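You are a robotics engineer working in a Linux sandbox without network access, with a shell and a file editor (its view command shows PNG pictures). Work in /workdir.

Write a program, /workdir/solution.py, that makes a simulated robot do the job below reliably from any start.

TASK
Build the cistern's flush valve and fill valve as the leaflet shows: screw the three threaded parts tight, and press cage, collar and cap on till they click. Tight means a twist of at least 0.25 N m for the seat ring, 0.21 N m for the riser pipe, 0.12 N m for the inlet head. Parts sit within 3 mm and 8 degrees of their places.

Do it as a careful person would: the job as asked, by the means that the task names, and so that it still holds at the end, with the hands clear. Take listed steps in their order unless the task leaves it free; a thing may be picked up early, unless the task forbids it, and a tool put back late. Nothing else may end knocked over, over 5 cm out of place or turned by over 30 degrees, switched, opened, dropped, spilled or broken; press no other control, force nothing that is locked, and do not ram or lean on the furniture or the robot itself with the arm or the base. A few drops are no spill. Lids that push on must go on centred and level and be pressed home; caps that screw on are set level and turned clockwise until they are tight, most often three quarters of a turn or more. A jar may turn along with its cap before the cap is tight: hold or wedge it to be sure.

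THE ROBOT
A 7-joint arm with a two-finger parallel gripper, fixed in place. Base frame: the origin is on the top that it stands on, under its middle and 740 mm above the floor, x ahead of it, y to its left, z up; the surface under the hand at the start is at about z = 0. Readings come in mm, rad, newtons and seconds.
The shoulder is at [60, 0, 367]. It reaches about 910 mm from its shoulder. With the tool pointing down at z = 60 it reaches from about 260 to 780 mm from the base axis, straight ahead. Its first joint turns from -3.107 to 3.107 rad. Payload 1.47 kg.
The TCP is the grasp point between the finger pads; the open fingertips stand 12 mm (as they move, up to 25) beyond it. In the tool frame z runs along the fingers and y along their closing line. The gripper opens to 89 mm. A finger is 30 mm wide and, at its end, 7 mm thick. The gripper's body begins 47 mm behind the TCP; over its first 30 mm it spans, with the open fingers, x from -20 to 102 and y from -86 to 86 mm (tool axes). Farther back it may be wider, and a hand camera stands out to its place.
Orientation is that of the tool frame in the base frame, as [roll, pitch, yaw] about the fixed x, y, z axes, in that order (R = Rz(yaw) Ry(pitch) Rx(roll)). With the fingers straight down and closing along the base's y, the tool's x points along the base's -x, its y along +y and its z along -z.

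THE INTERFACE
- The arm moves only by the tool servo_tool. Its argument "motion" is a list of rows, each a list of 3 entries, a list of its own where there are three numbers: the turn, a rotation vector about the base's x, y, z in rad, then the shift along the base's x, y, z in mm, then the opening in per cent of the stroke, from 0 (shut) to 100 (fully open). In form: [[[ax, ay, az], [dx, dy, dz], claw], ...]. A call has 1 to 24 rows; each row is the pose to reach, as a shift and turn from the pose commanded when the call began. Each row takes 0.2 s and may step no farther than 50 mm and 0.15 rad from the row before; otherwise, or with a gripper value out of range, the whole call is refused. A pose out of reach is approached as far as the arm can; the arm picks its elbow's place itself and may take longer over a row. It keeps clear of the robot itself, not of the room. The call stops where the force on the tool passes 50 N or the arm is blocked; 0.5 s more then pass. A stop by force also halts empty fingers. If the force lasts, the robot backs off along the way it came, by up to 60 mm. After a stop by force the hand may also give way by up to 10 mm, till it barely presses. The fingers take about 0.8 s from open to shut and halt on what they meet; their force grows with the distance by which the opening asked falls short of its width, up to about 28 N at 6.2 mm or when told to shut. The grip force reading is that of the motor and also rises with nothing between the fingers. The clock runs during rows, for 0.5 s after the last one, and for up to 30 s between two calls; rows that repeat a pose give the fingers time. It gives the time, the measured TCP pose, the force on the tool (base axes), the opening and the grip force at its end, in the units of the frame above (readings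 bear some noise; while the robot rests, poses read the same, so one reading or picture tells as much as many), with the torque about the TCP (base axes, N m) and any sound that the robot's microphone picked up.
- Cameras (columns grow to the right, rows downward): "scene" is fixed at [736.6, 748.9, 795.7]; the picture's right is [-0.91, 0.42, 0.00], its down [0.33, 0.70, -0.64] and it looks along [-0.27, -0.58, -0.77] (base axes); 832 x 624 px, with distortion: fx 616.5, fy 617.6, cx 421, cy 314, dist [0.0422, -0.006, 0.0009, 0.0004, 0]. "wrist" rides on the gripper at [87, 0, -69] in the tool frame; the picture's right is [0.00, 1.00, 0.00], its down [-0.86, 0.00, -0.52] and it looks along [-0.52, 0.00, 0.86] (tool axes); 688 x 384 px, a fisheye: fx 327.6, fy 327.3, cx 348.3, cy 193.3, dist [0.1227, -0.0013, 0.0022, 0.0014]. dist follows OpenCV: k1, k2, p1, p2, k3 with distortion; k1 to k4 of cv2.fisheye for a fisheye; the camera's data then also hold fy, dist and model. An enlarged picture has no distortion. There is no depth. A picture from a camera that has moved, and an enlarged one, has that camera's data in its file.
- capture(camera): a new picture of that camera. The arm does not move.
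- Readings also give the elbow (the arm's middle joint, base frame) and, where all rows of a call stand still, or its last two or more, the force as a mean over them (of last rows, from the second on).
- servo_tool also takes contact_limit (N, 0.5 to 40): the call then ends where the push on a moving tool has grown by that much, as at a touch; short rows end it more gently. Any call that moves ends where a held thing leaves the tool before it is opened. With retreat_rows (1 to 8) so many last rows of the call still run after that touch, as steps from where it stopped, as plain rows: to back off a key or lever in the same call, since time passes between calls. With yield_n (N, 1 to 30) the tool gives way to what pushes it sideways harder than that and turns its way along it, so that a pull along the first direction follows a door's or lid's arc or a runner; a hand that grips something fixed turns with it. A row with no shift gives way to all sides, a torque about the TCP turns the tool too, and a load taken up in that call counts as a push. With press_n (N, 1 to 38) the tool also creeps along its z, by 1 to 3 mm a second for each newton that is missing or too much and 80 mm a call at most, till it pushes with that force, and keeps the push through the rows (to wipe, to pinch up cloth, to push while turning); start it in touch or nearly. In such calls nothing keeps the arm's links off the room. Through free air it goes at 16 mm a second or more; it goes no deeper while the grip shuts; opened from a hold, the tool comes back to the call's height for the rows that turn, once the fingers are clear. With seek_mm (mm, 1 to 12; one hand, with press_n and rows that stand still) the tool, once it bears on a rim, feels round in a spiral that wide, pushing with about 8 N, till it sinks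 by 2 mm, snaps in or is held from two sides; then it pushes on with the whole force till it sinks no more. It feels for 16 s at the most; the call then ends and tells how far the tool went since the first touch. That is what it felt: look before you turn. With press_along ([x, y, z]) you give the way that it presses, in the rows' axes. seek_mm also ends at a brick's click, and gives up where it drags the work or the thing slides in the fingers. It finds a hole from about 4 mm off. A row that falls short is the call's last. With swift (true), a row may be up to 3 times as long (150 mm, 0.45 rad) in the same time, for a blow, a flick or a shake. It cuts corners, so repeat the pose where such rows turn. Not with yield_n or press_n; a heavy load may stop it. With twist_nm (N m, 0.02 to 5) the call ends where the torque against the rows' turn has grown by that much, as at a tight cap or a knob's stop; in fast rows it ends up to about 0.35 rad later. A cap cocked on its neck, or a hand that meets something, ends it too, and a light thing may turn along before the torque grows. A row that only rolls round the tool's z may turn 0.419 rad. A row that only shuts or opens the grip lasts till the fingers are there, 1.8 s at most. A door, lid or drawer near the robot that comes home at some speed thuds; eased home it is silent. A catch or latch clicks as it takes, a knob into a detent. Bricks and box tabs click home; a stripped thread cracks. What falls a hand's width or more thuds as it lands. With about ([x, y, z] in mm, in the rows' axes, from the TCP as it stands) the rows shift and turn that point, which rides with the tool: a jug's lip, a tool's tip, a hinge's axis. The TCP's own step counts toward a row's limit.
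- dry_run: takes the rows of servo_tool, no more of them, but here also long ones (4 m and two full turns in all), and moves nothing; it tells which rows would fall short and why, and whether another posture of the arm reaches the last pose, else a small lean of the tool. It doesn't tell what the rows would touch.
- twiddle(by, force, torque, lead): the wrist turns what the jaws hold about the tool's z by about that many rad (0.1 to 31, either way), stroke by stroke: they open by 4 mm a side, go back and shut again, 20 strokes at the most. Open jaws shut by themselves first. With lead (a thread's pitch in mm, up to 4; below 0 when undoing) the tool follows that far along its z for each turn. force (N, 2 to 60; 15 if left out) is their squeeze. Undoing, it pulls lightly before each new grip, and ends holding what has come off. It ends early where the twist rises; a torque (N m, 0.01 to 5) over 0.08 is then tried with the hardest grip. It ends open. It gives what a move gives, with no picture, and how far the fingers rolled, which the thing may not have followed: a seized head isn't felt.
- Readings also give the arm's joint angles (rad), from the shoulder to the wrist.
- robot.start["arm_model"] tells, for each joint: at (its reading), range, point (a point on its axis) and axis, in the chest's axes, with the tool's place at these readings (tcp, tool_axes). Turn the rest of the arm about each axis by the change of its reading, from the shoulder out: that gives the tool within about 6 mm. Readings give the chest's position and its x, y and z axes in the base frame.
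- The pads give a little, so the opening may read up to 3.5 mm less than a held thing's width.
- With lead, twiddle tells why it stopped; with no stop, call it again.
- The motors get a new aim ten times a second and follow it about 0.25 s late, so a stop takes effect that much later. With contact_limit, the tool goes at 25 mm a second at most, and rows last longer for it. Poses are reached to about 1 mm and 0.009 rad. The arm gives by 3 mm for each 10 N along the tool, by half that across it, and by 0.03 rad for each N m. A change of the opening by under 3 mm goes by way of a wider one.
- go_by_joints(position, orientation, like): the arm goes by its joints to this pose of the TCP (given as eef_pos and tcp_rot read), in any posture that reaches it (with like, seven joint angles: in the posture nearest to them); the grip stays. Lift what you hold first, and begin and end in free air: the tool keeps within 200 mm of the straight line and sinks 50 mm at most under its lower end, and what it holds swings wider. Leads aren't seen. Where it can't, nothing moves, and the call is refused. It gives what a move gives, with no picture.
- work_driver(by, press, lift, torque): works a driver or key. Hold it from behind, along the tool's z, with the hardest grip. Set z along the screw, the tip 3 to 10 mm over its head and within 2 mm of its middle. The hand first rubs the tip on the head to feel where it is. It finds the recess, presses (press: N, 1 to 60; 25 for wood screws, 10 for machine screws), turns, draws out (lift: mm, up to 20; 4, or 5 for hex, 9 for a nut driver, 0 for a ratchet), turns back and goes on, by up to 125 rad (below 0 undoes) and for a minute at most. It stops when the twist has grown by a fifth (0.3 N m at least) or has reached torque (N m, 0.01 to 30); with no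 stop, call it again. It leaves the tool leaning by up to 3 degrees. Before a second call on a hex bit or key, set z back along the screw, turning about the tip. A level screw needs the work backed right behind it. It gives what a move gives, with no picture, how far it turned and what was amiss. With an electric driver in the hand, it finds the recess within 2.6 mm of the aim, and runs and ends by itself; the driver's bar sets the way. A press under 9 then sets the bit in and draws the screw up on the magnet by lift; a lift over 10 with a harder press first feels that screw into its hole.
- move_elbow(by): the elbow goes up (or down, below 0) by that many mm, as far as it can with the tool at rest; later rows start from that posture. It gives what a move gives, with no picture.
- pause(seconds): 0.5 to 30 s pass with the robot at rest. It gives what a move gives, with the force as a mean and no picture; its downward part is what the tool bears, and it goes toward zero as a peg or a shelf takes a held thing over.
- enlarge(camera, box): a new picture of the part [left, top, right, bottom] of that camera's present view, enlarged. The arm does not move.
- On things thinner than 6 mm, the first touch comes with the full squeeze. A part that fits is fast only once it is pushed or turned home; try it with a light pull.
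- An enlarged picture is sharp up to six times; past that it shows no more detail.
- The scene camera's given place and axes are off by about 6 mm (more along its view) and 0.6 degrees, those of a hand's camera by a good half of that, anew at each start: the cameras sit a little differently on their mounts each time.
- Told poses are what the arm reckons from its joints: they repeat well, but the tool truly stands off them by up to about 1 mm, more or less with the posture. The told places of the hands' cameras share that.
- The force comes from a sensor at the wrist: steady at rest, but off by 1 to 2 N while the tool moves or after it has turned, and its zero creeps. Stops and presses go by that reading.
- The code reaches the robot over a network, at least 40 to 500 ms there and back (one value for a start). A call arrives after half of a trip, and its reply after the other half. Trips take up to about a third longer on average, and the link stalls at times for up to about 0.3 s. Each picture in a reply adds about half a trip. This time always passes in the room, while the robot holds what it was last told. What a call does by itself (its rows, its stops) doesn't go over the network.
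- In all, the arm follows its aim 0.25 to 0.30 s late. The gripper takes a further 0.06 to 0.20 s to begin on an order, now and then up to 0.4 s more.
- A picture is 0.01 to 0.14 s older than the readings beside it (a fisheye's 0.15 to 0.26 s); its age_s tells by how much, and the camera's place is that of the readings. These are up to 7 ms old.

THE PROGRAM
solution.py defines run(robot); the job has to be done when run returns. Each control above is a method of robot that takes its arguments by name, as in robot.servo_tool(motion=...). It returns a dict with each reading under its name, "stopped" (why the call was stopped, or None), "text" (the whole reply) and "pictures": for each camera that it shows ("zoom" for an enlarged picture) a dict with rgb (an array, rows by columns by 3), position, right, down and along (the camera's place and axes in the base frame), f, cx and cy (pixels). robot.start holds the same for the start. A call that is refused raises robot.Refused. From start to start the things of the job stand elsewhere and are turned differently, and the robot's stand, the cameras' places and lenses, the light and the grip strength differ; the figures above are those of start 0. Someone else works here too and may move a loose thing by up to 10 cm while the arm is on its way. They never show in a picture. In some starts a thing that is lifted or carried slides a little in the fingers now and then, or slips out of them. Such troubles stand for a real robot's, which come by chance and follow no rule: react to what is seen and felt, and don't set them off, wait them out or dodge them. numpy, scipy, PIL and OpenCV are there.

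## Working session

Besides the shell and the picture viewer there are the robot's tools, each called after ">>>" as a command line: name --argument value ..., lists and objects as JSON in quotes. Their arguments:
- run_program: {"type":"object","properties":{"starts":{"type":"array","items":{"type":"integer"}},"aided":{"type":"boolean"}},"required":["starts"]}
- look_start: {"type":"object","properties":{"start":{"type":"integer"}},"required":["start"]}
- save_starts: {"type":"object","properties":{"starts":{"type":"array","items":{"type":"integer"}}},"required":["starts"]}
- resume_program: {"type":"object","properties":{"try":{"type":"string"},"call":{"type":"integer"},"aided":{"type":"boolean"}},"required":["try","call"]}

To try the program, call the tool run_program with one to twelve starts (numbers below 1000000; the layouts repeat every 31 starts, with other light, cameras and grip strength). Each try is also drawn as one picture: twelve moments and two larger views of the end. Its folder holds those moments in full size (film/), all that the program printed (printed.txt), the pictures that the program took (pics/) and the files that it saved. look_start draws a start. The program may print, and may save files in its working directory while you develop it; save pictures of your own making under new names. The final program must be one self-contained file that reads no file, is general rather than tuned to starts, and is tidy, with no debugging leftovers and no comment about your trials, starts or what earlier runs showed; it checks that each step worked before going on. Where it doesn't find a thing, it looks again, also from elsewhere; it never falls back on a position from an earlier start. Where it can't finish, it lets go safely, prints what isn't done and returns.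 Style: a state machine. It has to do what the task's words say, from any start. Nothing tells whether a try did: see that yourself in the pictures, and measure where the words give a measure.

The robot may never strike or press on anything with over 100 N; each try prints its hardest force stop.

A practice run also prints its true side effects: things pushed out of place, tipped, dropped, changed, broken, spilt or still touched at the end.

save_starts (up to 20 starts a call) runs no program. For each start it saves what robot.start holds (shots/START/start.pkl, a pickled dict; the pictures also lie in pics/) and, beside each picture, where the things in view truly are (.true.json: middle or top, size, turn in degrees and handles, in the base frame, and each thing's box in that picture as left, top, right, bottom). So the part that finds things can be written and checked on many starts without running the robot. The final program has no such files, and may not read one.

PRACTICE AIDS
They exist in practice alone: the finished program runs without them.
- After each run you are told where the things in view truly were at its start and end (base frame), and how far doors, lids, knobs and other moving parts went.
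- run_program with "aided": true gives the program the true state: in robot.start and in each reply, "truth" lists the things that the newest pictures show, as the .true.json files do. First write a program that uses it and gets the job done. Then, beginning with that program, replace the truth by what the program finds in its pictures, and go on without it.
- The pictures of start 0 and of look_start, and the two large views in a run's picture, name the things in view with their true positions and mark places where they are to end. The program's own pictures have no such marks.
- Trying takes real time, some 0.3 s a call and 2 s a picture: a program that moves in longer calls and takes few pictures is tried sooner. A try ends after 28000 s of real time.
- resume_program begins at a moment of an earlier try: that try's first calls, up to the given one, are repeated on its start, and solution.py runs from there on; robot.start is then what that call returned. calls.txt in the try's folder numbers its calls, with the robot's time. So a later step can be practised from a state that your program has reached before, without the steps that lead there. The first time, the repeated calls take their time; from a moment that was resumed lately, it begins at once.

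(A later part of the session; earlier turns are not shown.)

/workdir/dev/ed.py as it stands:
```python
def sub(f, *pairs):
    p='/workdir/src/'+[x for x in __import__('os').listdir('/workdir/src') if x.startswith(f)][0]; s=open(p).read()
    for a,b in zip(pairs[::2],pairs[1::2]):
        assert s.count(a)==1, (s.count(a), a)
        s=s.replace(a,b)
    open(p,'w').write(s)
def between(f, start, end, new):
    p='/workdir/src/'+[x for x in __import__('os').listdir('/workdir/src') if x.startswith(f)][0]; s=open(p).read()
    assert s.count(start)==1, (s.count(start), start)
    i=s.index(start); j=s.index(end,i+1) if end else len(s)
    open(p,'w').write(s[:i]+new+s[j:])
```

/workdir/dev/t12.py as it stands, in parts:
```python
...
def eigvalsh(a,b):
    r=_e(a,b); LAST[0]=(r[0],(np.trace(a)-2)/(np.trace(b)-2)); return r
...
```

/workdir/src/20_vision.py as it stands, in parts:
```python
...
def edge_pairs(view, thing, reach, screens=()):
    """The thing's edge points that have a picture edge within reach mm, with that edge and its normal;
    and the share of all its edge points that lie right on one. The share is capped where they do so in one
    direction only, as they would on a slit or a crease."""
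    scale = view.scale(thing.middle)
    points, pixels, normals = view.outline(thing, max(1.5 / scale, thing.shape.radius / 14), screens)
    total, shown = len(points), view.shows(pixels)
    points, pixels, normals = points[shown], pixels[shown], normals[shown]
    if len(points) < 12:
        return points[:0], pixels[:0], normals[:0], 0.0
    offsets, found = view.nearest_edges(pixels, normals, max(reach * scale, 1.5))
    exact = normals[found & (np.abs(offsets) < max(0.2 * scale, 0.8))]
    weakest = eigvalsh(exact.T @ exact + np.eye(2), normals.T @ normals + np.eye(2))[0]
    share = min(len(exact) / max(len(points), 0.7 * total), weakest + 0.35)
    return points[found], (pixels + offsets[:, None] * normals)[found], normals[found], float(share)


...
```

```bash
cd /workdir; cd dev; python3 - <<'E'
from ed import *
sub('20', """    weakest = eigvalsh(exact.T @ exact + np.eye(2), normals.T @ normals + np.eye(2))[0]
    share = min(len(exact) / max(len(points), 0.7 * total), weakest + 0.35)""",
"""    weakest = eigvalsh(exact.T @ exact, normals.T @ normals + 1e-3 * np.eye(2))[0]
    share = min(len(exact) / max(len(points), 0.7 * total), weakest + 0.21)""")
E
cd ..; cat src/80_job.py
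```

```text
# ---------------------------------------------------------------------------------------- the job

class State(Enum):
    FIND_BASE = auto()
    SURVEY = auto()
    DECIDE = auto()
    SEARCH = auto()
    MAKE_ROOM = auto()
    PICK = auto()
    SET_DOWN = auto()
    MOUNT = auto()
    SCREW = auto()
    TAKE_OFF = auto()
    PRESS = auto()
    CHECK = auto()
    RECOVER = auto()
    GIVE_UP = auto()
    FINISH = auto()
    END = auto()


MOST_VISITS = 40
MOST_SETBACKS = 12
MOST_FETCHES = 5
PRESS_STEPS = (0, 3, 8, 14)
WIGGLES = (1.1, 1.5, 2.2)


class Job:
    """The state machine: each state is the method of the same name, and returns the next state."""

    def __init__(self, robot):
        self.arm = Arm(robot)
        self.bench = Bench(self.arm)
        self.lookout = Lookout(self.bench)
        self.steps = list(STEPS)
        self.calibrated = self.surveyed = self.tight = False
        self.target = None
        self.visits, self.fetches = Counter(), Counter()
        self.failed_grips = []

    @property
    def step(self):
        return self.steps[0]

    def run(self, state=State.DECIDE):
        while state is not State.END:
            self.visits[state] += 1
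            note("=====", state.name, self.steps and self.step.part.name, self.target and self.target.name, job=self, state=state)
            try:
                if self.visits[state] > MOST_VISITS:
                    raise Setback("no headway is being made")
                state = getattr(self, state.name.lower())()
            except Exception as trouble:
                note("trouble", trouble=trouble)
                print(f"Setback: {trouble}.")
                state = self.after_setback(state)
        for step in self.steps:
            print(f"Not done: the {step.part.name}.")
        if not self.steps:
            print("Both valves are built.")

    def after_setback(self, state):
        if self.visits[State.GIVE_UP]:
            return State.FINISH if state is State.GIVE_UP else State.END
        return State.RECOVER if self.visits[State.RECOVER] < MOST_SETBACKS else State.GIVE_UP

    # Getting to know the table

    def find_base(self):
        self.bench.base = None
        if not (self.lookout.spot_base("scene") or self.lookout.spot_base("wrist")):
            swing = 0.5 * (-1) ** self.visits[State.FIND_BASE] * (self.visits[State.FIND_BASE] // 2 % 3)
            self.bench.travel(Pose.from_polar([380, swing, 430, 1.5, 0, 0]))
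            raise Setback("the base was not seen")
        self.lookout.calibrate_from_high()
        self.calibrated = True
        return State.DECIDE

    def survey(self):
        self.lookout.search(PARTS)
        self.lookout.calibrate_from_near()
        self.surveyed = True
        return State.DECIDE

    def search(self):
        if not self.lookout.search([self.target]):
            if self.visits[State.RECOVER] > 3:
                print(f"The {self.target.name} is nowhere to be seen.")
                return State.GIVE_UP
            raise Setback(f"the {self.target.name} was not found")
        return State.DECIDE

    def decide(self):
        held = self.arm.held
        if not self.surveyed:
            return State.SURVEY if self.calibrated else State.FIND_BASE
        if not self.steps:
            return State.FINISH
        if held:
            ready = held.shape is self.step.part and held.lean > np.pi - UPRIGHT and self.arm.opening < self.step.width + 4
            return State.MOUNT if ready else State.SET_DOWN
        if self.step.part in self.bench.mounted:
            return State.CHECK
        self.target = self.lost_part() or self.awkward_part() or self.step.part
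        self.fetches[self.target] += 1
        return State.PICK if self.target in self.bench.loose else State.SEARCH

    def lost_part(self):
        bench = self.bench
        return next((shape for shape in bench.missing if shape in bench.last_seen and self.fetches[shape] < MOST_FETCHES), None)

    def awkward_part(self):
        """A part that should first be stood elsewhere, while the valves are still low; or None."""
        bench = self.bench
        grips = {shape: best_grip(thing, bench.obstacles([thing])) for shape, thing in bench.loose.items()
                 if self.fetches[shape] < MOST_FETCHES and bench.is_awkward(thing)}
        return min(grips, key=lambda shape: grips[shape].cost if grips[shape] else np.inf, default=None)

    # Taking and putting down

    def plan_grip(self, earlier=None):
        """The best grip on the target that the arm can reach, or None."""
        def bias(grip):
            return 25 * sum(map(grip.resembles, self.failed_grips)) - 8 * bool(earlier and grip.resembles(earlier))

        thing = self.bench.loose[self.target]
        for _ in range(20):
            grip = best_grip(thing, self.bench.obstacles([thing]), bias)
            note("grip", grip and (grip.pose.polar(), np.arcsin(grip.pose.rotation[2, 0]), grip.pose.to_tool(thing).middle[0], grip.slants_in, grip.gap([o for o in self.bench.obstacles([thing]) if o.highest > thing.lowest + 3]), grip.opening, grip.cost))
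            if not grip or self.arm.twisted or self.arm.can_reach(self.bench.route_to(grip.hover) + [grip.pose]):
                return grip
            self.failed_grips += [grip] * 8
        return None

    def pick(self):
        """Looks at the target from over it till the plan holds, then takes it."""
        bench, grip = self.bench, self.plan_grip()
        if grip:
            zones = [zone for zone in bench.zones() if hand_clearances([grip.hover], grip.opening, [zone])[0] < 0]
            if zones:
                self.arm.set_claw(grip.opening)
                bench.travel(grip.above(max(zone.highest for zone in zones) + 12))
                self.lookout.refresh(grip.thing.middle)
                grip = self.plan_grip(grip)
        for _ in range(5):
            if not grip:
                return State.MAKE_ROOM
            self.arm.set_claw(grip.opening)
            bench.travel(grip.hover)
            self.lookout.inspect(self.target)
            earlier, grip = grip, self.plan_grip(grip)
            if grip and grip.resembles(earlier) and np.linalg.norm(grip.pose.position - earlier.pose.position) < 12:
                self.take(grip)
                return State.DECIDE
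        raise Setback(f"the {self.target.name} does not keep its place")

    def take(self, grip):
        arm, shape = self.arm, grip.thing.shape
        self.failed_grips.append(grip)
        arm.move(grip.above(grip.thing.highest + 9), 10)
        if arm.feel([(grip.pose, 4)], 4) and np.linalg.norm(arm.pose.position - grip.pose.position) > 2.5:
            arm.move(grip.hover, 10)
            raise Setback(f"the fingers met something on their way to the {shape.name}")
        arm.open_to(0)
        note("gripped", arm.opening, grip.width, arm.reply["grasp_force"], arm.reply["ft_force"], arm.pose.position - grip.pose.position)
        if not grip.width - 7 < arm.opening < max(2 * shape.radius, grip.width) + 3:
            arm.open_to(grip.opening)
            arm.move(grip.hover, 10)
            raise Setback(f"the fingers did not shut on the {shape.name}")
        self.failed_grips.pop()
        arm.held, arm.held_width = between_fingers(arm.pose, self.bench.loose.pop(shape)), arm.opening
        arm.move(grip.lifted, 10)

    def make_room(self):
        """The target cannot be taken: looks at it again, and then moves away a neighbour that is in the way."""
        bench = self.bench
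        self.arm.set_claw(STROKE)
        bench.travel(bench.outlook(bench.loose[self.target].middle, 200, aside=50))
        self.lookout.inspect(self.target)
        if self.plan_grip():
            return State.PICK
        blocked = bench.loose[self.target]
        wished = best_grip(blocked, bench.obstacles(bench.loose.values()))
        gaps = {thing: wished.gap([thing]) for thing in bench.loose.values() if wished and thing is not blocked}
        for thing in sorted(gaps, key=gaps.get):
            if gaps[thing] < 40 and best_grip(thing, bench.obstacles([thing])):
                self.target = thing.shape
                return State.PICK
        raise Setback(f"the hand cannot get at the {self.target.name}")

    def set_down(self):
        """Puts the held part on a free place, upright if the hand can turn that far."""
        arm, bench = self.arm, self.bench
        self.lookout.measure_held()
        pose = best_resting_pose(arm.held, arm.opening, bench.free_spots(), bench.obstacles() + bench.to_come(),
                                 arm.aim.position)
        if not pose:
            raise Setback(f"there is no place for the {arm.held.shape.name}")
        bench.travel(pose.shifted(35 * UP))
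        planned = pose.to_world(arm.held)
        self.lookout.measure_held()
        pose = pose.turned(turn_between(pose.to_world(arm.held).axis, planned.axis), planned.middle)
        pose = pose.shifted(-min(pose.to_world(arm.held).lowest, lowest_of_hand(pose, arm.opening) - 1) * UP)
        arm.move(pose.shifted(20 * UP), 10)
        arm.feel([(pose.shifted(4 * UP), 3), (pose.shifted(-0.8 * UP), 1)], 3)
        thing = arm.pose.to_world(arm.held)
        note("set down", thing.middle, thing.axis, thing.lowest, arm.reply["ft_force"])
        grip = max((Grip(thing, arm.aim, arm.opening, arm.opening + 16, slants_in=way) for way in (False, True)),
                   key=lambda option: min(option.gap(bench.obstacles() + [thing]), 4))
        bench.loose[thing.shape] = thing.settled()
        arm.open_to(grip.opening)
        arm.move(grip.hover, 10)
        return State.DECIDE

    # Putting a part on its valve

    def on_valve(self, step, z):
        return at_height(self.bench.mounted[step.stub].middle, z)

    def roll_gaps(self, step, pose_at, width):
        """For each roll, the hand's gap to all but the valve at which it works; pose_at gives a pose for a yaw."""
        bench, azimuth = self.bench, bearing(self.on_valve(step, 0) - SHOULDER)
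        poses = [pose_at(azimuth + roll).shifted(z * UP) for roll in ROLLS for z in (0, 30, 60, 100)]
        return hand_clearances(poses, width, bench.obstacles([bench.base, *bench.valve(step.stub)])).reshape(-1, 4).min(1)

    def roomy_yaw(self, step, pose_at, width, wish):
        """A yaw for work at a valve, near the wished roll where there is room."""
        merits = np.minimum(self.roll_gaps(step, pose_at, width), 25) - roll_cost(ROLLS) - 4 * np.abs(ROLLS - wish)
        return bearing(self.on_valve(step, 0) - SHOULDER) + ROLLS[merits.argmax()]

    def carrying(self, foot, yaw):
        """The pose that holds the part upright with its foot at this point."""
        held, rotation = self.arm.held, facing(yaw)
        rotation = turn_between(rotation @ held.axis, UP) @ rotation
        return Pose(foot - rotation @ held.foot, rotation)

    def mount(self):
        """Lines the held part up with its guide, both seen in the same look, and lowers it by touch."""
        arm, bench, step = self.arm, self.bench, self.step
        attempt = self.visits[State.MOUNT] - 1
        top = bench.top_of(step.stub)
        wish = 1.5 if step.twist else (arm.roll, -1.2, 1.2)[attempt % 3]
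        yaw = self.roomy_yaw(step, partial(self.carrying, self.on_valve(step, step.rest)), step.width + 12, wish)
        bench.travel(self.carrying(self.on_valve(step, top + 20) - 20 * heading(yaw), yaw))
        if not self.lookout.measure_held() and attempt < 2 or arm.held.lean < np.pi - UPRIGHT or attempt % 4 == 3:
            return State.SET_DOWN
        mouth = self.lookout.measure_guide(bench.mounted[step.guide])
        over = self.carrying(at_height(mouth, top + 5), yaw)
        arm.move(over.shifted(8 * UP), 12)
        arm.move(over, 4)
        if not self.lower(mouth, yaw, top + 5):
            arm.move(over.shifted(8 * UP), 8)
            raise Setback(f"the {step.part.name} did not go on")
        self.tight = False
        if step.twist:
            return State.SCREW
        bench.mounted[step.part] = bench.home_of(step)
        arm.open_to(step.width + 12)
        self.clear_valve(step)
        return State.CHECK

    def lower(self, mouth, yaw, start):
        """Lowers the part as far as it and the hand can go, and wiggles it where it catches; tells whether it went
        on. A guide that is loose is drawn to the valve's axis on the way."""
        arm, step = self.arm, self.step
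        end = self.on_valve(step, 0) if step.guide in (SEAL, TUBE) else mouth
        rest = step.rest + (THREAD_LENGTH if step.twist else 0.0)
        heights = np.arange(rest - (1.2 if step.twist else 0.5), start, 0.5)
        gaps = hand_clearances([self.carrying(at_height(end, z), yaw) for z in heights], arm.opening,
                               [self.bench.base, *self.bench.valve(step.stub)])
        lowest = heights[np.argmax(gaps > (2 if step.part is FLUSH_FLOAT else 0))]
        feet = [at_height(point, max(z, lowest))
                for point, z in ((mouth, mouth[2] - 0.67 * step.sink), (end, mouth[2] - 0.9 * step.sink), (end, lowest))]
        for radius in (*WIGGLES, None):
            ahead = [foot for foot in feet[:-1] if foot[2] < arm.held_foot[2]] + feet[-1:]
            arm.feel([(self.carrying(foot, yaw), np.clip((start - lowest) / 35, 1.2, 3)) for foot in ahead], 3.5)
            note("lowered", arm.held_foot - at_height(mouth, step.rest), lowest - step.rest, bool(arm.reply["stopped"]), arm.reply["ft_force"], dict(arm.heard))
            z = arm.held_foot[2]
            if z < mouth[2] - step.sink or not arm.reply["stopped"] and arm.reply["ft_force"][2] < 2:
                return True
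            if radius:
                middle = at_height(ahead[0], z - 1.5)
                arm.follow([self.carrying(middle + radius * heading(angle), yaw + 0.1 * np.sin(2 * angle))
                            for angle in np.linspace(0, 2 * np.pi, 13)] + [self.carrying(middle, yaw)], contact_limit=12)
        return False

    def clear_valve(self, step):
        """Draws the open hand straight up, off the valve."""
        arm = self.arm
        arm.rise(max(self.bench.top_of(step.stub) + 28 - lowest_of_hand(arm.aim, arm.opening), 0), 12)

    # Screwing

    def round_part(self, yaw):
        """The pose with the fingers round the threaded part, where it is now."""
        step = self.step
        return Pose(self.on_valve(step, self.bench.mounted[step.part].foot[2] + step.grasp + tip_depth(step.width)),
                    facing(yaw))

    def stroke_ends(self):
        """The least and the greatest roll between which the hand can turn freely."""
        gaps = self.roll_gaps(self.step, self.round_part, self.step.width + 10)
        free = np.flatnonzero((gaps > 10) & (np.abs(ROLLS) < 1.9))
        longest = max(np.split(free, np.flatnonzero(np.diff(free) > 1) + 1), key=len)
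        note("sector", gaps.round(), longest)
        if len(longest) < 3:
            raise Setback(f"there is no room to turn the {self.step.part.name}")
        return ROLLS[longest[[0, -1]]]

    def regrip(self, roll):
        """Takes a new hold on the threaded part, at this roll."""
        arm, step = self.arm, self.step
        azimuth = bearing(self.on_valve(step, 0) - SHOULDER)
        arm.open_to(step.width + 9)
        pose = self.round_part(azimuth + arm.roll)
        if np.linalg.norm(pose.position - arm.aim.position) > 16:
            pose = self.round_part(azimuth + roll)
            self.bench.travel(pose.shifted((step.part.height - step.grasp + 15) * UP))
            arm.feel([(pose, 4)], 4)
        else:
            if np.linalg.norm(pose.position - arm.aim.position) > 0.5 or np.linalg.norm(pose.turn_to(arm.aim)) > 0.008:
                arm.move(pose, 4)
            arm.spin(arm.roll - roll, 0.4)
        arm.open_to(0)

    def advance_thread(self, angle):
        """Notes how far down the thread a turn has taken the part."""
        step, mounted = self.step, self.bench.mounted
        z = np.clip(mounted[step.part].foot[2] - angle * THREAD_LEAD, step.rest, step.rest + THREAD_LENGTH)
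        mounted[step.part] = Thing.standing(step.part, self.on_valve(step, 0), z)

    def start_thread(self):
        """The first turn, in the grip that brought the part, goes round the part's own axis."""
        arm, step = self.arm, self.step
        foot = arm.aim.to_world(arm.held).foot
        self.bench.mounted[step.part] = Thing.standing(step.part, foot, step.rest + THREAD_LENGTH)
        arm.held = None
        angles = np.arange(0.14, max(arm.roll - self.stroke_ends()[0], 0.3), 0.14)
        arm.follow([arm.aim.turned(turn(-angle * UP), foot).shifted(-angle * THREAD_LEAD * UP) for angle in angles],
                   twist_nm=RUNNING_TWIST)
        note("first stroke", short(arm))
        self.advance_thread(angles[-1])

    def screw(self):
        """Turns the part stroke by stroke till the twist rises, and then tight."""
        arm, step = self.arm, self.step
        if arm.held:
            self.start_thread()
        least, most = self.stroke_ends()
        turned = 0.0
        while not self.tight and turned < 1.3 * THREAD_LENGTH / THREAD_LEAD:
            self.regrip(most)
            sink = min((most - least) * THREAD_LEAD, self.bench.mounted[step.part].foot[2] - step.rest)
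            resists = arm.spin(most - least, 0.3, sink, twist_nm=RUNNING_TWIST)
            note("stroke", most - arm.roll, short(arm))
            turned += max(most - arm.roll, 1.0)
            self.advance_thread(most - arm.roll)
            if resists:
                self.regrip(min(most, max(arm.roll, least + 1.8)))
                self.tight = self.tighten(least)
        arm.open_to(step.width + 12)
        self.clear_valve(step)
        return State.CHECK

    def tighten(self, least):
        """Turns on slowly till the part is firm or the fingers only slip; tells whether the twist was enough.
        The hand springs back after a stop, so plain small turns come last."""
        arm, step = self.arm, self.step
        enough = arm.spin(min(0.6, (arm.roll - least) / 2), 0.05, twist_nm=max(1.05 * step.twist - arm.twist, 0.05))
        note("tighten", enough, short(arm))
        for _ in range(min(int((arm.roll - least) / 0.035), 32)):
            arm.spin(0.035, 0.04)
            note("snug", arm.reply["wrist_torque"])
            enough = enough or arm.twist > step.twist
            if arm.twist > step.firm:
                break
        return enough

    def take_off(self):
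        """Takes a part off again that has jammed, so that it can be set on anew."""
        arm, step, bench = self.arm, self.step, self.bench
        least, most = self.stroke_ends()
        if step.twist:
            angle = (step.rest + THREAD_LENGTH + 1.5 - bench.mounted[step.part].foot[2]) / THREAD_LEAD
            for _ in range(int(max(angle, 0) / (most - least)) + 1):
                self.regrip(least)
                arm.spin(least - most, 0.3, (least - most) * THREAD_LEAD)
                self.advance_thread(least - most)
        self.regrip(np.clip(0, least, most))
        held = between_fingers(arm.pose, bench.mounted[step.part])
        clear = arm.aim.shifted((bench.top_of(step.stub) + 10 - bench.mounted[step.part].lowest) * UP)
        if arm.opening < step.width - 7 or arm.feel([(clear, 3)], 12):
            arm.open_to(step.width + 12)
            self.clear_valve(step)
            raise Setback(f"the {step.part.name} does not come off")
        arm.held, arm.held_width = held, arm.opening
        del bench.mounted[step.part]
        return State.SET_DOWN

    # Pressing home and checking

    @property
    def click_steps(self):
        return [step for step in STEPS if step.click and step.part in self.bench.mounted]

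    @property
    def all_clicked(self):
        return self.arm.heard["snap"] - self.arm.heard["pop"] >= len(self.click_steps)

    def press(self):
        """Presses on the newest part, each time harder, and on older ones if one was heard to pop off."""
        extra = PRESS_STEPS[(self.visits[State.PRESS] - 1) % len(PRESS_STEPS)]
        self.press_on(self.step, extra)
        for step in self.click_steps:
            if step is not self.step and self.arm.heard["pop"] and not self.all_clicked:
                self.press_on(step, extra)
        return State.CHECK

    def press_on(self, step, extra):
        """Presses with both fingertips; the hand leans where the valve's top would meet its palm."""
        arm, bench = self.arm, self.bench
        thing, depth, force = bench.mounted[step.part], tip_depth(step.straddle), max(step.click, 3) + extra
        top = bench.top_of(step.stub)
        leaning = top - thing.highest > PALM_DEPTH + depth - 6

        def touching(yaw):
            rotation = facing(yaw, -0.6 * leaning)
            return Pose(self.on_valve(step, step.rest + step.part.height) - rotation @ [15 * leaning, 0, depth], rotation)

        pose = touching(self.roomy_yaw(step, touching, step.straddle, arm.roll))
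        proud = thing.highest - step.rest - step.part.height
        arm.set_claw(step.straddle)
        bench.travel(pose.shifted((top - thing.highest + proud + 15) * UP))
        arm.feel([(pose.shifted((proud + 4) * UP), 4), (pose.shifted(-(1.5 + 0.35 * force) * UP), 0.8)], force)
        note("pressed", step.part.name, force, arm.pose.position - pose.position, short(arm), dict(arm.heard))
        self.clear_valve(step)

    def look_at_newest(self):
        """The newest part as it sits on its valve, seen from up to three sides; None if it is not there."""
        arm, bench, step = self.arm, self.bench, self.step
        best, over = None, self.on_valve(step, bench.top_of(step.stub) + 52)
        for wish in (None, -1.2, 1.2):
            if wish is not None or np.linalg.norm(arm.aim.position - over) > 12:
                arm.set_claw(step.width + 12)
                bench.travel(bench.outlook(over, over[2], (wish or 0) + np.radians([-30, 0, 30])))
            seen = self.lookout.measure_mounted(bench.mounted[step.part])
            if seen and self.is_home(seen):
                return seen
            if seen and (not best or seen.quality > best.quality):
                best = seen
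            if best and best.quality > 0.75:
                break
        return best

    def is_home(self, seen, proud=2.0):
        off = seen.middle - self.on_valve(self.step, self.step.rest + seen.shape.height / 2)
        return np.hypot(off[0], off[1]) < 2.5 and -2.5 < off[2] < proud and seen.lean < 0.1

    def is_done(self, seen):
        """A click may end a push early, so a part that has clicked but stands proud is pressed once more."""
        if self.step.click:
            return self.all_clicked and self.is_home(seen, 3.0 if self.visits[State.PRESS] > 1 else 0.8)
        return self.is_home(seen) and (self.tight or not self.step.twist)

    def check(self):
        """Goes on to the next step only if the part is seen in its place, and is tight or has clicked."""
        bench, step = self.bench, self.step
        seen = self.look_at_newest()
        if not seen:
            bench.last_seen[step.part] = bench.mounted.pop(step.part).middle
            self.lookout.identify("wrist", Thing(step.part, self.on_valve(step, bench.top_of(step.stub)), UP, GOOD_FIT))
            raise Setback(f"the {step.part.name} is not on its valve")
        if self.is_done(seen):
            bench.mounted[step.part] = bench.home_of(step)
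            print(f"The {step.part.name} is in place.")
            self.steps.pop(0)
            self.visits.clear()
            return State.DECIDE
        bench.mounted[step.part] = seen
        if step.twist:
            under_way = not self.tight and self.is_home(seen, THREAD_LENGTH + 2) and self.visits[State.SCREW] % 2
            return State.SCREW if under_way or self.is_home(seen) else State.TAKE_OFF
        return State.PRESS if self.visits[State.PRESS] < len(PRESS_STEPS) * (1 + self.visits[State.TAKE_OFF]) else State.TAKE_OFF

    # Setbacks and the end

    def recover(self):
        """Lets things come to rest and frees the hand; a part that was lost over its valve is looked for there."""
        arm, bench = self.arm, self.bench
        arm.act("pause", seconds=6.0 if arm.lost else 1.5)
        arm.check_hold()
        lost, arm.lost = arm.lost, None
        if lost:
            bench.last_seen[lost.shape] = lost.middle
            if lost.shape is self.step.part and level_distance(lost.middle, self.on_valve(self.step, 0)) < 35:
                bench.mounted[lost.shape], self.tight = bench.home_of(self.step), False
        if not arm.held and arm.claw == 0:
            arm.open_to(arm.opening + 12)
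        arm.feel([(arm.aim.shifted(20 * UP), 5)], 10)
        return State.DECIDE

    def give_up(self):
        if self.arm.held:
            self.set_down()
        return State.FINISH

    def finish(self):
        if self.calibrated:
            self.lookout.stand_back()
        return State.END


def run(robot):
    Job(robot).run()
```

```bash
cd /workdir; grep -n "" runs/036_start161/trace.txt | grep -v "refresh\|stub" | cut -c1-210 | sed -n 1,60p; cat runs/036_start161/printed.txt | head -20
```

```text
1:   0.0 ===== DECIDE outlet gasket None call 0 real 0 cpu 1
2:   0.0 ===== FIND_BASE outlet gasket None call 0 real 0 cpu 1
3:   0.0 base scene 0.24 ((0.13, 0.00), (0.08, 0.56)) 
4:   0.0 base wrist 0.94 ((0.14, 0.00), (0.32, 0.43)) 
5:   0.0 leaflet 0.64 [586.86 -75.73 0] -95.97 
8:  11.1 base wrist 0.99 ((0.13, 0.00), (0.37, 0.36)) 
11:  11.1 mount wrist [-0.03 0.94 -2.34] [0.916 0.027 0.005] ([278.19 -45.56 30], [277.94 -160.98 30]) 0.81 
14:  18.6 mount wrist [1.9 0.94 -2.52] [0.46 -1.31 -0.22] ([280.66 -45.34 30], [280.43 -160.74 30]) 0.80 
17:  25.5 mount wrist [0.89 1.3 -2.64] [-1.19 -3.64 -0.15] ([280.59 -44.96 30], [280.48 -160.29 30]) 0.82 
18:  29.5 mount scene [2.1 2.04 -3.96] [6.71 -4.91 2.16] ([280.59 -44.96 30], [280.48 -160.29 30]) 0.67 
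19:  29.5 leaflet 0.72 [589.33 -88.6 0] -97.12 
20:  29.5 ===== DECIDE outlet gasket None call 22 real 47 cpu 6
21:  29.5 ===== SURVEY outlet gasket None call 22 real 47 cpu 6
22:  32.2 identify scene outlet gasket 0.83 ((outlet gasket, 0.89)) [460.47 214.9 4] [0.000 0.000 1.000]  <n009>
23:  32.2 identify scene inlet washer 0.81 ((inlet washer, 0.81)) [104.99 -233.89 4] [0.000 0.000 1.000]  <n010>
24:  32.2 identify scene seat ring 0.63 ((seat ring, 0.61)) [507.94 321.69 14] [0.000 0.000 1.000]  <n011>
25:  32.2 identify scene riser pipe 0.65 ((riser pipe, 0.66)) [328.22 -343.95 81] [0.000 0.000 1.000]  <n012>
26:  32.2 peg block [328.22 -343.95 0] 86.34 
27:  32.2 identify scene flush seal 0.27 ((flush seal, 0.44)) [240.57 320.67 3.5] [0.000 0.000 1.000]  <n013>
28:  32.2 identify scene fill float 0.87 ((fill float, 0.83), (overflow collar, 0.11)) [251.97 -326.44 22] [0.000 0.000 1.000]  <n014>
29:  32.2 identify scene overflow tube 0.55 ((overflow tube, 0.70)) [181.94 -200.87 75] [0.000 0.000 1.000]  <n015>
30:  32.2 identify scene inlet filter 0.78 ((inlet filter, 0.75)) [227.1 -261.07 14.5] [0.000 0.000 1.000]  <n016>
31:  32.2 identify scene flush float 0.83 ((flush float, 0.80), (head cap, 0.58)) [352.32 320.07 13] [0.000 0.000 1.000]  <n017>
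32:  32.2 identify scene inlet head 0.57 ((inlet head, 0.54)) [498.05 -458.9 18.5] [0.000 0.000 1.000]  <n018>
33:  32.2 identify scene guide cage 0.88 ((guide cage, 0.83)) [269.29 118.9 46.5] [0.000 0.000 1.000]  <n019>
34:  32.2 identify scene diaphragm 0.73 ((diaphragm, 0.78)) [419.36 -529.75 8] [0.000 0.000 1.000]  <n020>
35:  32.2 identify scene overflow collar 0.39 ((fill float, 0.09), (overflow collar, 0.40)) [180.76 77.83 14] [0.000 0.000 1.000]  <n021>
36:  32.2 identify scene head cap 0.85 ((flush float, 0.31), (head cap, 0.82)) [417.66 -177.5 10.5] [0.000 0.000 1.000]  <n022>
37:  32.2 identify scene flush seal 0.27 ((flush seal, 0.45)) [240.58 320.67 3.5] [0.000 0.000 1.000]  <n023>
38:  32.2 identify scene overflow collar 0.34 ((fill float, 0.10), (overflow collar, 0.44)) [180.74 77.79 14] [0.000 0.000 1.000]  <n024>
39:  32.2 identify scene overflow collar 0.27 ((fill float, 0.83), (overflow collar, 0.10)) [251.95 -326.44 22] [0.000 0.000 1.000]  <n025>
40:  56.5 identify wrist flush seal 0.68 ((flush seal, 0.73)) [239.04 318.59 3.5] [0.000 0.000 1.000]  <n026>
41:  56.5 identify wrist overflow collar 0.56 ((fill float, 0.13), (overflow collar, 0.69)) [180.7 77.13 14] [0.000 0.000 1.000]  <n027>
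43:  64.9 mount wrist [0.92 1.4 -2.49] [-1.53 -3.55 -0.04] ([280.58 -45 30], [280.48 -160.24 30]) 0.86 
46:  72.0 mount wrist [0.57 1.4 -2.3] [-1.7 -4.63 -0.54] ([280.69 -45 30], [280.53 -160.25 30]) 0.93 
47:  72.0 ===== DECIDE outlet gasket None call 57 real 143 cpu 19
48:  72.0 ===== PICK outlet gasket overflow tube call 57 real 144 cpu 19
49:  72.0 grip ([234.98 -1.03 138.89 0 0 0], 0.00, 0.00, False, 60.00, 41, -11.20) 
55:  79.1 identify wrist overflow tube 0.70 ((overflow tube, 0.75)) [182.99 -201.59 75] [0.000 0.000 1.000]  <n031>
56:  79.1 grip ([236.14 -1.02 138.89 0 0 0], 0.00, 0.00, False, 60.00, 41, -19.20) 
57:  86.5 gripped 24.80 25 27.60 (0.10, -0.20, 0.40) [-0.085 -0.609 -0.489] 
58:  88.2 ===== DECIDE outlet gasket overflow tube call 68 real 160 cpu 20
59:  88.2 ===== SET_DOWN outlet gasket overflow tube call 68 real 160 cpu 20
60:  89.5 in hand [-0.52 -0.29 62.36] [0.006 -0.002 -1.000] moved [0.08 -0.29 -1.04] 0.68  <n032>
61:  98.1 in hand [-0.61 -0.23 62.7] [0.003 -0.002 -1.000] moved [-0.088 0.055 0.339] 0.61  <n033>
62: 104.9 set down [100.18 -380.09 75.8] [0.001 -0.001 1.000] 0.78 (0.10, 0.10, 2.20) 
63: 108.8 ===== DECIDE outlet gasket overflow tube call 78 real 188 cpu 25
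64: 108.8 ===== PICK outlet gasket overflow collar call 78 real 189 cpu 25
65: 108.8 grip ([141.87 0.58 39.14 -0.8 0.25 0.25], -0.35, 10.46, True, 15.11, 56, 50.05) 
68: 116.3 grip ([141.86 0.58 39.14 -0.8 0.25 0.25], -0.35, 10.46, True, 13.80, 56, 43.36) 
71: 120.2 identify wrist overflow collar 0.69 ((fill float, 0.08), (overflow collar, 0.83)) [180.32 76.81 14] [0.000 0.000 1.000]  <n034>
72: 120.2 grip ([141.37 0.58 39.14 -0.8 0.25 0.25], -0.35, 10.46, True, 14.76, 56, 42.40) 
73: 126.7 gripped 40.00 40 28.00 (0.00, -0.10, -0.10) [0.291 -0.032 0.656] 
74: 128.4 ===== DECIDE outlet gasket overflow collar call 93 real 211 cpu 26
75: 128.4 ===== SET_DOWN outlet gasket overflow collar call 93 real 211 cpu 26
76: 129.7 in hand [9.66 0.46 23.23] [-0.334 0.001 -0.942] moved [-0.721 0.455 -0.446] 0.73  <n035>
77: 139.6 in hand [9.13 0.42 23.7] [-0.333 0.003 -0.943] moved [-0.533 -0.033 0.466] 0.74  <n036>
78: 146.4 set down [140.6 319.8 14.51] [0.006 -0.001 1.000] 0.41 (-0.20, 0.50, 0.20) 
79: 149.7 ===== DECIDE outlet gasket overflow collar call 103 real 247 cpu 30
80: 149.7 ===== PICK outlet gasket outlet gasket call 103 real 248 cpu 30
234 Setback: the seat ring is not where it was.
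714 Setback: the seat ring is not where it was.
1530 Setback: the seat ring was not found.
2242 Setback: the seat ring is not where it was.
2758 Setback: the seat ring is not where it was.
4094 Both valves are built.
```

```bash
cd /workdir; grep -n "seat ring" runs/036_start161/trace.txt | cut -c1-200 | awk 'NR<=40 || /=====|trouble|0\.[5-9][0-9]\)\)/' | head -110; ls runs/036_start161 | head -30 | tr '\n' ' '; grep -i "seat" runs/036_start161/*.txt -l
```

```text
24:  32.2 identify scene seat ring 0.63 ((seat ring, 0.61)) [507.94 321.69 14] [0.000 0.000 1.000]  <n011>
83: 156.0 refresh seat ring (0.21, [-3.11 -0.12 0]) 
84: 156.0 identify wrist seat ring 0.22 ((seat ring, 0.68)) [505.12 320.6 14] [0.000 0.000 1.000]  <n037>
121: 224.6 ===== DECIDE seat ring inlet washer call 155 real 337 cpu 35
122: 224.6 ===== PICK seat ring seat ring call 155 real 337 cpu 35
124: 234.4 refresh seat ring (0.57, [-0.548 0.785 0.000]) 
127: 234.4 identify wrist seat ring 0.68 ((seat ring, 0.36)) [505.33 320.75 14] [0.000 0.000 1.000]  <n046>
128:Setback: the seat ring is not where it was.
129: 234.4 ===== RECOVER seat ring seat ring call 162 real 352 cpu 39
130: 242.9 ===== DECIDE seat ring seat ring call 164 real 357 cpu 39
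131: 242.9 ===== SEARCH seat ring seat ring call 164 real 357 cpu 39
132: 249.4 identify wrist seat ring 0.66 ((seat ring, 0.66)) [504.61 321.17 14] [0.000 0.000 1.000]  <n047>
134: 249.4 identify wrist seat ring 0.32 ((seat ring, 0.13)) [270.57 34.93 14] [0.000 0.000 -1.000]  <n048>
135: 249.4 identify scene seat ring 0.63 ((seat ring, 0.61)) [507.98 321.76 14] [0.000 0.000 1.000]  <n049>
136: 249.4 identify scene seat ring 0.39 ((seat ring, 0.23)) [294.8 -22 14] [0.000 0.000 1.000]  <n050>
137: 249.4 identify scene seat ring 0.26 ((seat ring, 0.12)) [503.17 -459.22 14] [0.000 0.000 -1.000]  <n051>
138: 249.4 identify wrist seat ring 0.57 ((seat ring, 0.64)) [504.61 321.15 14] [0.000 0.000 1.000]  <n052>
140: 249.4 identify wrist seat ring 0.31 ((seat ring, 0.12)) [312.81 85.47 44] [0.000 0.000 -1.000]  <n053>
141: 249.4 identify wrist seat ring 0.26 ((seat ring, 0.21)) [515.57 -15.54 27.96] [0.891 0.250 -0.379]  <n054>
142: 249.4 identify scene seat ring 0.49 ((seat ring, 0.61)) [507.96 321.68 14] [0.000 0.000 1.000]  <n055>
143: 249.4 identify scene seat ring 0.42 ((seat ring, 0.22)) [292.26 -27.39 14] [0.000 0.000 -1.000]  <n056>
144: 249.4 identify scene seat ring 0.39 ((seat ring, 0.12)) [277.1 -232.72 57.99] [0.044 -0.917 -0.396]  <n057>
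145: 312.0 identify scene seat ring 0.62 ((seat ring, 0.60)) [507.96 321.71 14] [0.000 0.000 1.000]  <n058>
146: 312.0 identify scene seat ring 0.36 ((seat ring, 0.22)) [269.48 -61.41 44] [0.000 0.000 -1.000]  <n059>
147: 312.0 identify scene seat ring 0.26 ((seat ring, 0.13)) [503.21 -459.09 14] [0.000 0.000 -1.000]  <n060>
148: 312.0 identify scene seat ring 0.50 ((seat ring, 0.60)) [507.92 321.65 14] [0.000 0.000 1.000]  <n061>
149: 312.0 identify scene seat ring 0.42 ((seat ring, 0.40)) [215.25 -104.02 58.69] [-0.891 -0.005 -0.454]  <n062>
150: 312.0 identify scene seat ring 0.39 ((seat ring, 0.13)) [296.95 -213.21 27.62] [0.047 -0.919 -0.391]  <n063>
152: 353.0 identify wrist seat ring 0.37 ((seat ring, 0.26)) [266.94 -23.65 14] [0.000 0.000 1.000]  <n064>
153: 353.0 identify wrist seat ring 0.24 ((seat ring, 0.18)) [238.29 -320.61 14] [0.000 0.000 1.000]  <n065>
154: 353.0 identify scene seat ring 0.61 ((seat ring, 0.62)) [507.98 321.74 14] [0.000 0.000 1.000]  <n066>
155: 353.0 identify scene seat ring 0.38 ((seat ring, 0.24)) [292.19 -27.39 14] [0.000 0.000 -1.000]  <n067>
156: 353.0 identify scene seat ring 0.33 ((seat ring, 0.13)) [503.08 -458.93 14] [0.000 0.000 -1.000]  <n068>
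158: 353.0 identify wrist seat ring 0.42 ((seat ring, 0.18)) [507.92 21.17 27.77] [0.859 -0.372 -0.352]  <n069>
160: 353.0 identify wrist seat ring 0.41 ((seat ring, 0.27)) [267.1 -23.7 14] [0.000 0.000 1.000]  <n070>
162: 353.0 identify wrist seat ring 0.40 ((seat ring, 0.25)) [472.55 -189.01 31.79] [0.992 -0.126 -0.023]  <n071>
163: 353.0 identify scene seat ring 0.50 ((seat ring, 0.61)) [507.95 321.68 14] [0.000 0.000 1.000]  <n072>
164: 353.0 identify scene seat ring 0.42 ((seat ring, 0.13)) [494.66 -458.61 27.6] [0.745 0.584 -0.323]  <n073>
165: 353.0 identify scene seat ring 0.42 ((seat ring, 0.23)) [294.84 -22.03 14] [0.000 0.000 1.000]  <n074>
167: 429.4 identify wrist seat ring 0.42 ((seat ring, 0.29)) [282.77 -46.3 44] [0.000 0.000 1.000]  <n075>
168: 429.4 identify scene seat ring 0.62 ((seat ring, 0.60)) [507.98 321.74 14] [0.000 0.000 1.000]  <n076>
177: 429.4 identify scene seat ring 0.49 ((seat ring, 0.60)) [507.93 321.69 14] [0.000 0.000 1.000]  <n082>
181: 515.0 identify wrist seat ring 0.69 ((seat ring, 0.59)) [504.47 320.97 14] [0.000 0.000 1.000]  <n085>
185: 515.0 identify scene seat ring 0.61 ((seat ring, 0.59)) [508.07 321.79 14] [0.000 0.000 1.000]  <n088>
189: 515.0 identify wrist seat ring 0.63 ((seat ring, 0.59)) [504.53 320.93 14] [0.000 0.000 1.000]  <n091>
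194: 515.0 identify scene seat ring 0.48 ((seat ring, 0.59)) [508.01 321.75 14] [0.000 0.000 1.000]  <n094>
199: 602.2 identify scene seat ring 0.62 ((seat ring, 0.62)) [507.95 321.68 14] [0.000 0.000 1.000]  <n099>
206: 602.2 identify scene seat ring 0.49 ((seat ring, 0.61)) [507.92 321.67 14] [0.000 0.000 1.000]  <n105>
211: 670.6 identify scene seat ring 0.62 ((seat ring, 0.61)) [507.97 321.73 14] [0.000 0.000 1.000]  <n109>
215: 670.6 identify wrist seat ring 0.42 ((seat ring, 0.55)) [518.83 18.39 30.83] [-0.983 0.180 -0.026]  <n112>
216: 670.6 ===== DECIDE seat ring seat ring call 267 real 1230 cpu 442
217: 670.6 ===== PICK seat ring seat ring call 267 real 1231 cpu 444
219: 670.6 ===== MAKE_ROOM seat ring seat ring call 267 real 1233 cpu 446
226: 713.6 ===== RECOVER seat ring seat ring call 273 real 1259 cpu 452
227: 724.5 ===== DECIDE seat ring seat ring call 275 real 1263 cpu 452
228: 724.5 ===== SEARCH seat ring seat ring call 275 real 1263 cpu 452
232: 727.3 identify scene seat ring 0.62 ((seat ring, 0.62)) [507.96 321.72 14] [0.000 0.000 1.000]  <n117>
241: 727.3 identify scene seat ring 0.49 ((seat ring, 0.60)) [507.92 321.68 14] [0.000 0.000 1.000]  <n123>
244: 805.1 identify scene seat ring 0.62 ((seat ring, 0.61)) [507.98 321.72 14] [0.000 0.000 1.000]  <n126>
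247: 805.1 identify scene seat ring 0.49 ((seat ring, 0.62)) [507.93 321.69 14] [0.000 0.000 1.000]  <n129>
252: 843.6 identify scene seat ring 0.62 ((seat ring, 0.61)) [507.97 321.72 14] [0.000 0.000 1.000]  <n134>
258: 843.6 identify scene seat ring 0.49 ((seat ring, 0.61)) [507.92 321.66 14] [0.000 0.000 1.000]  <n140>
263: 904.5 identify scene seat ring 0.62 ((seat ring, 0.61)) [507.98 321.76 14] [0.000 0.000 1.000]  <n144>
272: 904.5 identify scene seat ring 0.49 ((seat ring, 0.61)) [507.93 321.68 14] [0.000 0.000 1.000]  <n151>
275: 986.5 identify wrist seat ring 0.66 ((seat ring, 0.57)) [504.65 321.02 14] [0.000 0.000 1.000]  <n153>
279: 986.5 identify scene seat ring 0.61 ((seat ring, 0.60)) [508.1 321.86 14] [0.000 0.000 1.000]  <n156>
283: 986.5 identify wrist seat ring 0.62 ((seat ring, 0.56)) [504.63 321.02 14] [0.000 0.000 1.000]  <n159>
288: 986.5 identify scene seat ring 0.49 ((seat ring, 0.60)) [508.04 321.76 14] [0.000 0.000 1.000]  <n162>
294:1078.3 identify scene seat ring 0.62 ((seat ring, 0.61)) [507.95 321.7 14] [0.000 0.000 1.000]  <n168>
301:1078.3 identify scene seat ring 0.50 ((seat ring, 0.60)) [507.92 321.68 14] [0.000 0.000 1.000]  <n174>
306:1146.1 identify scene seat ring 0.62 ((seat ring, 0.60)) [507.97 321.71 14] [0.000 0.000 1.000]  <n178>
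310:1146.1 identify wrist seat ring 0.42 ((seat ring, 0.57)) [518.88 18.22 30.89] [-0.983 0.180 -0.025]  <n181>
315:1146.1 identify scene seat ring 0.49 ((seat ring, 0.60)) [507.91 321.67 14] [0.000 0.000 1.000]  <n184>
319:1230.6 identify wrist seat ring 0.52 ((seat ring, 0.52)) [503.97 320.33 14] [0.000 0.000 1.000]  <n187>
321:1230.6 identify scene seat ring 0.61 ((seat ring, 0.60)) [508.01 321.77 14] [0.000 0.000 1.000]  <n189>
325:1230.6 identify wrist seat ring 0.51 ((seat ring, 0.51)) [504.12 320.3 14] [0.000 0.000 1.000]  <n192>
330:1230.6 identify scene seat ring 0.49 ((seat ring, 0.59)) [507.95 321.69 14] [0.000 0.000 1.000]  <n195>
349:1385.2 identify scene seat ring 0.63 ((seat ring, 0.60)) [507.95 321.75 14] [0.000 0.000 1.000]  <n208>
358:1385.2 identify scene seat ring 0.50 ((seat ring, 0.59)) [507.91 321.65 14] [0.000 0.000 1.000]  <n214>
363:1469.0 identify scene seat ring 0.62 ((seat ring, 0.60)) [507.98 321.76 14] [0.000 0.000 1.000]  <n218>
371:1469.0 identify scene seat ring 0.50 ((seat ring, 0.60)) [507.93 321.68 14] [0.000 0.000 1.000]  <n224>
375:1529.8 identify wrist seat ring 0.63 ((seat ring, 0.57)) [504.99 320.75 14] [0.000 0.000 1.000]  <n227>
376:1529.8 identify scene seat ring 0.62 ((seat ring, 0.60)) [507.98 321.77 14] [0.000 0.000 1.000]  <n228>
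380:1529.8 identify wrist seat ring 0.59 ((seat ring, 0.55)) [504.84 320.76 14] [0.000 0.000 1.000]  <n231>
384:1529.8 identify scene seat ring 0.49 ((seat ring, 0.61)) [507.92 321.68 14] [0.000 0.000 1.000]  <n234>
388:1529.8 ===== RECOVER seat ring seat ring call 463 real 2761 cpu 1228
389:1599.6 ===== DECIDE seat ring seat ring call 465 real 2764 cpu 1228
390:1599.6 ===== SEARCH seat ring seat ring call 465 real 2764 cpu 1228
392:1604.2 identify wrist seat ring 0.55 ((seat ring, 0.52)) [505.15 320.7 14] [0.000 0.000 1.000]  <n237>
395:1604.2 identify scene seat ring 0.62 ((seat ring, 0.61)) [507.96 321.73 14] [0.000 0.000 1.000]  <n239>
404:1604.2 identify scene seat ring 0.50 ((seat ring, 0.61)) [507.9 321.66 14] [0.000 0.000 1.000]  <n245>
407:1688.5 identify scene seat ring 0.62 ((seat ring, 0.61)) [507.96 321.71 14] [0.000 0.000 1.000]  <n248>
410:1688.5 identify scene seat ring 0.49 ((seat ring, 0.60)) [507.93 321.68 14] [0.000 0.000 1.000]  <n251>
416:1731.1 identify wrist seat ring 0.49 ((seat ring, 0.53)) [506.43 321.54 14] [0.000 0.000 1.000]  <n255>
422:1731.1 identify wrist seat ring 0.51 ((seat ring, 0.52)) [506.51 321.73 14] [0.000 0.000 1.000]  <n260>
446:1918.6 identify scene seat ring 0.62 ((seat ring, 0.62)) [508.03 321.8 14] [0.000 0.000 1.000]  <n277>
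455:1918.6 identify scene seat ring 0.49 ((seat ring, 0.62)) [508 321.76 14] [0.000 0.000 1.000]  <n283>
472:2068.2 identify wrist seat ring 0.55 ((seat ring, 0.53)) [505.7 321.56 14] [0.000 0.000 1.000]  <n296>
475:2068.2 identify scene seat ring 0.62 ((seat ring, 0.61)) [507.96 321.69 14] [0.000 0.000 1.000]  <n298>
479:2068.2 identify wrist seat ring 0.52 ((seat ring, 0.54)) [505.69 321.61 14] [0.000 0.000 1.000]  <n301>
484:2068.2 identify scene seat ring 0.49 ((seat ring, 0.61)) [507.91 321.66 14] [0.000 0.000 1.000]  <n304>
488:2158.8 identify scene seat ring 0.62 ((seat ring, 0.60)) [508.04 321.77 14] [0.000 0.000 1.000]  <n308>
492:2158.8 identify scene seat ring 0.49 ((seat ring, 0.58)) [508 321.73 14] [0.000 0.000 1.000]  <n312>
498:2218.7 ===== DECIDE seat ring seat ring call 592 real 3809 cpu 1813
499:2218.7 ===== PICK seat ring seat ring call 592 real 3809 cpu 1813
509:2241.8 ===== RECOVER seat ring seat ring call 603 real 3844 cpu 1825
510:2253.7 ===== DECIDE seat ring seat ring call 605 real 3850 cpu 1825
511:2253.7 ===== SEARCH seat ring seat ring call 605 real 3850 cpu 1825
513:2259.6 identify wrist seat ring 0.63 ((seat ring, 0.59)) [504.91 320.76 14] [0.000 0.000 1.000]  <n317>
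514:2259.6 identify scene seat ring 0.62 ((seat ring, 0.60)) [507.98 321.74 14] [0.000 0.000 1.000]  <n318>
calls.txt film film.png log.txt n001.jpg n002.jpg n003.jpg n004.jpg n005.jpg n006.jpg n007.jpg n008.jpg n009.jpg n010.jpg n011.jpg n012.jpg n013.jpg n014.jpg n015.jpg n016.jpg n017.jpg n018.jpg n019.jpg n020.jpg n021.jpg n022.jpg n023.jpg n024.jpg n025.jpg n026.jpg runs/036_start161/printed.txt
runs/036_start161/trace.txt
```

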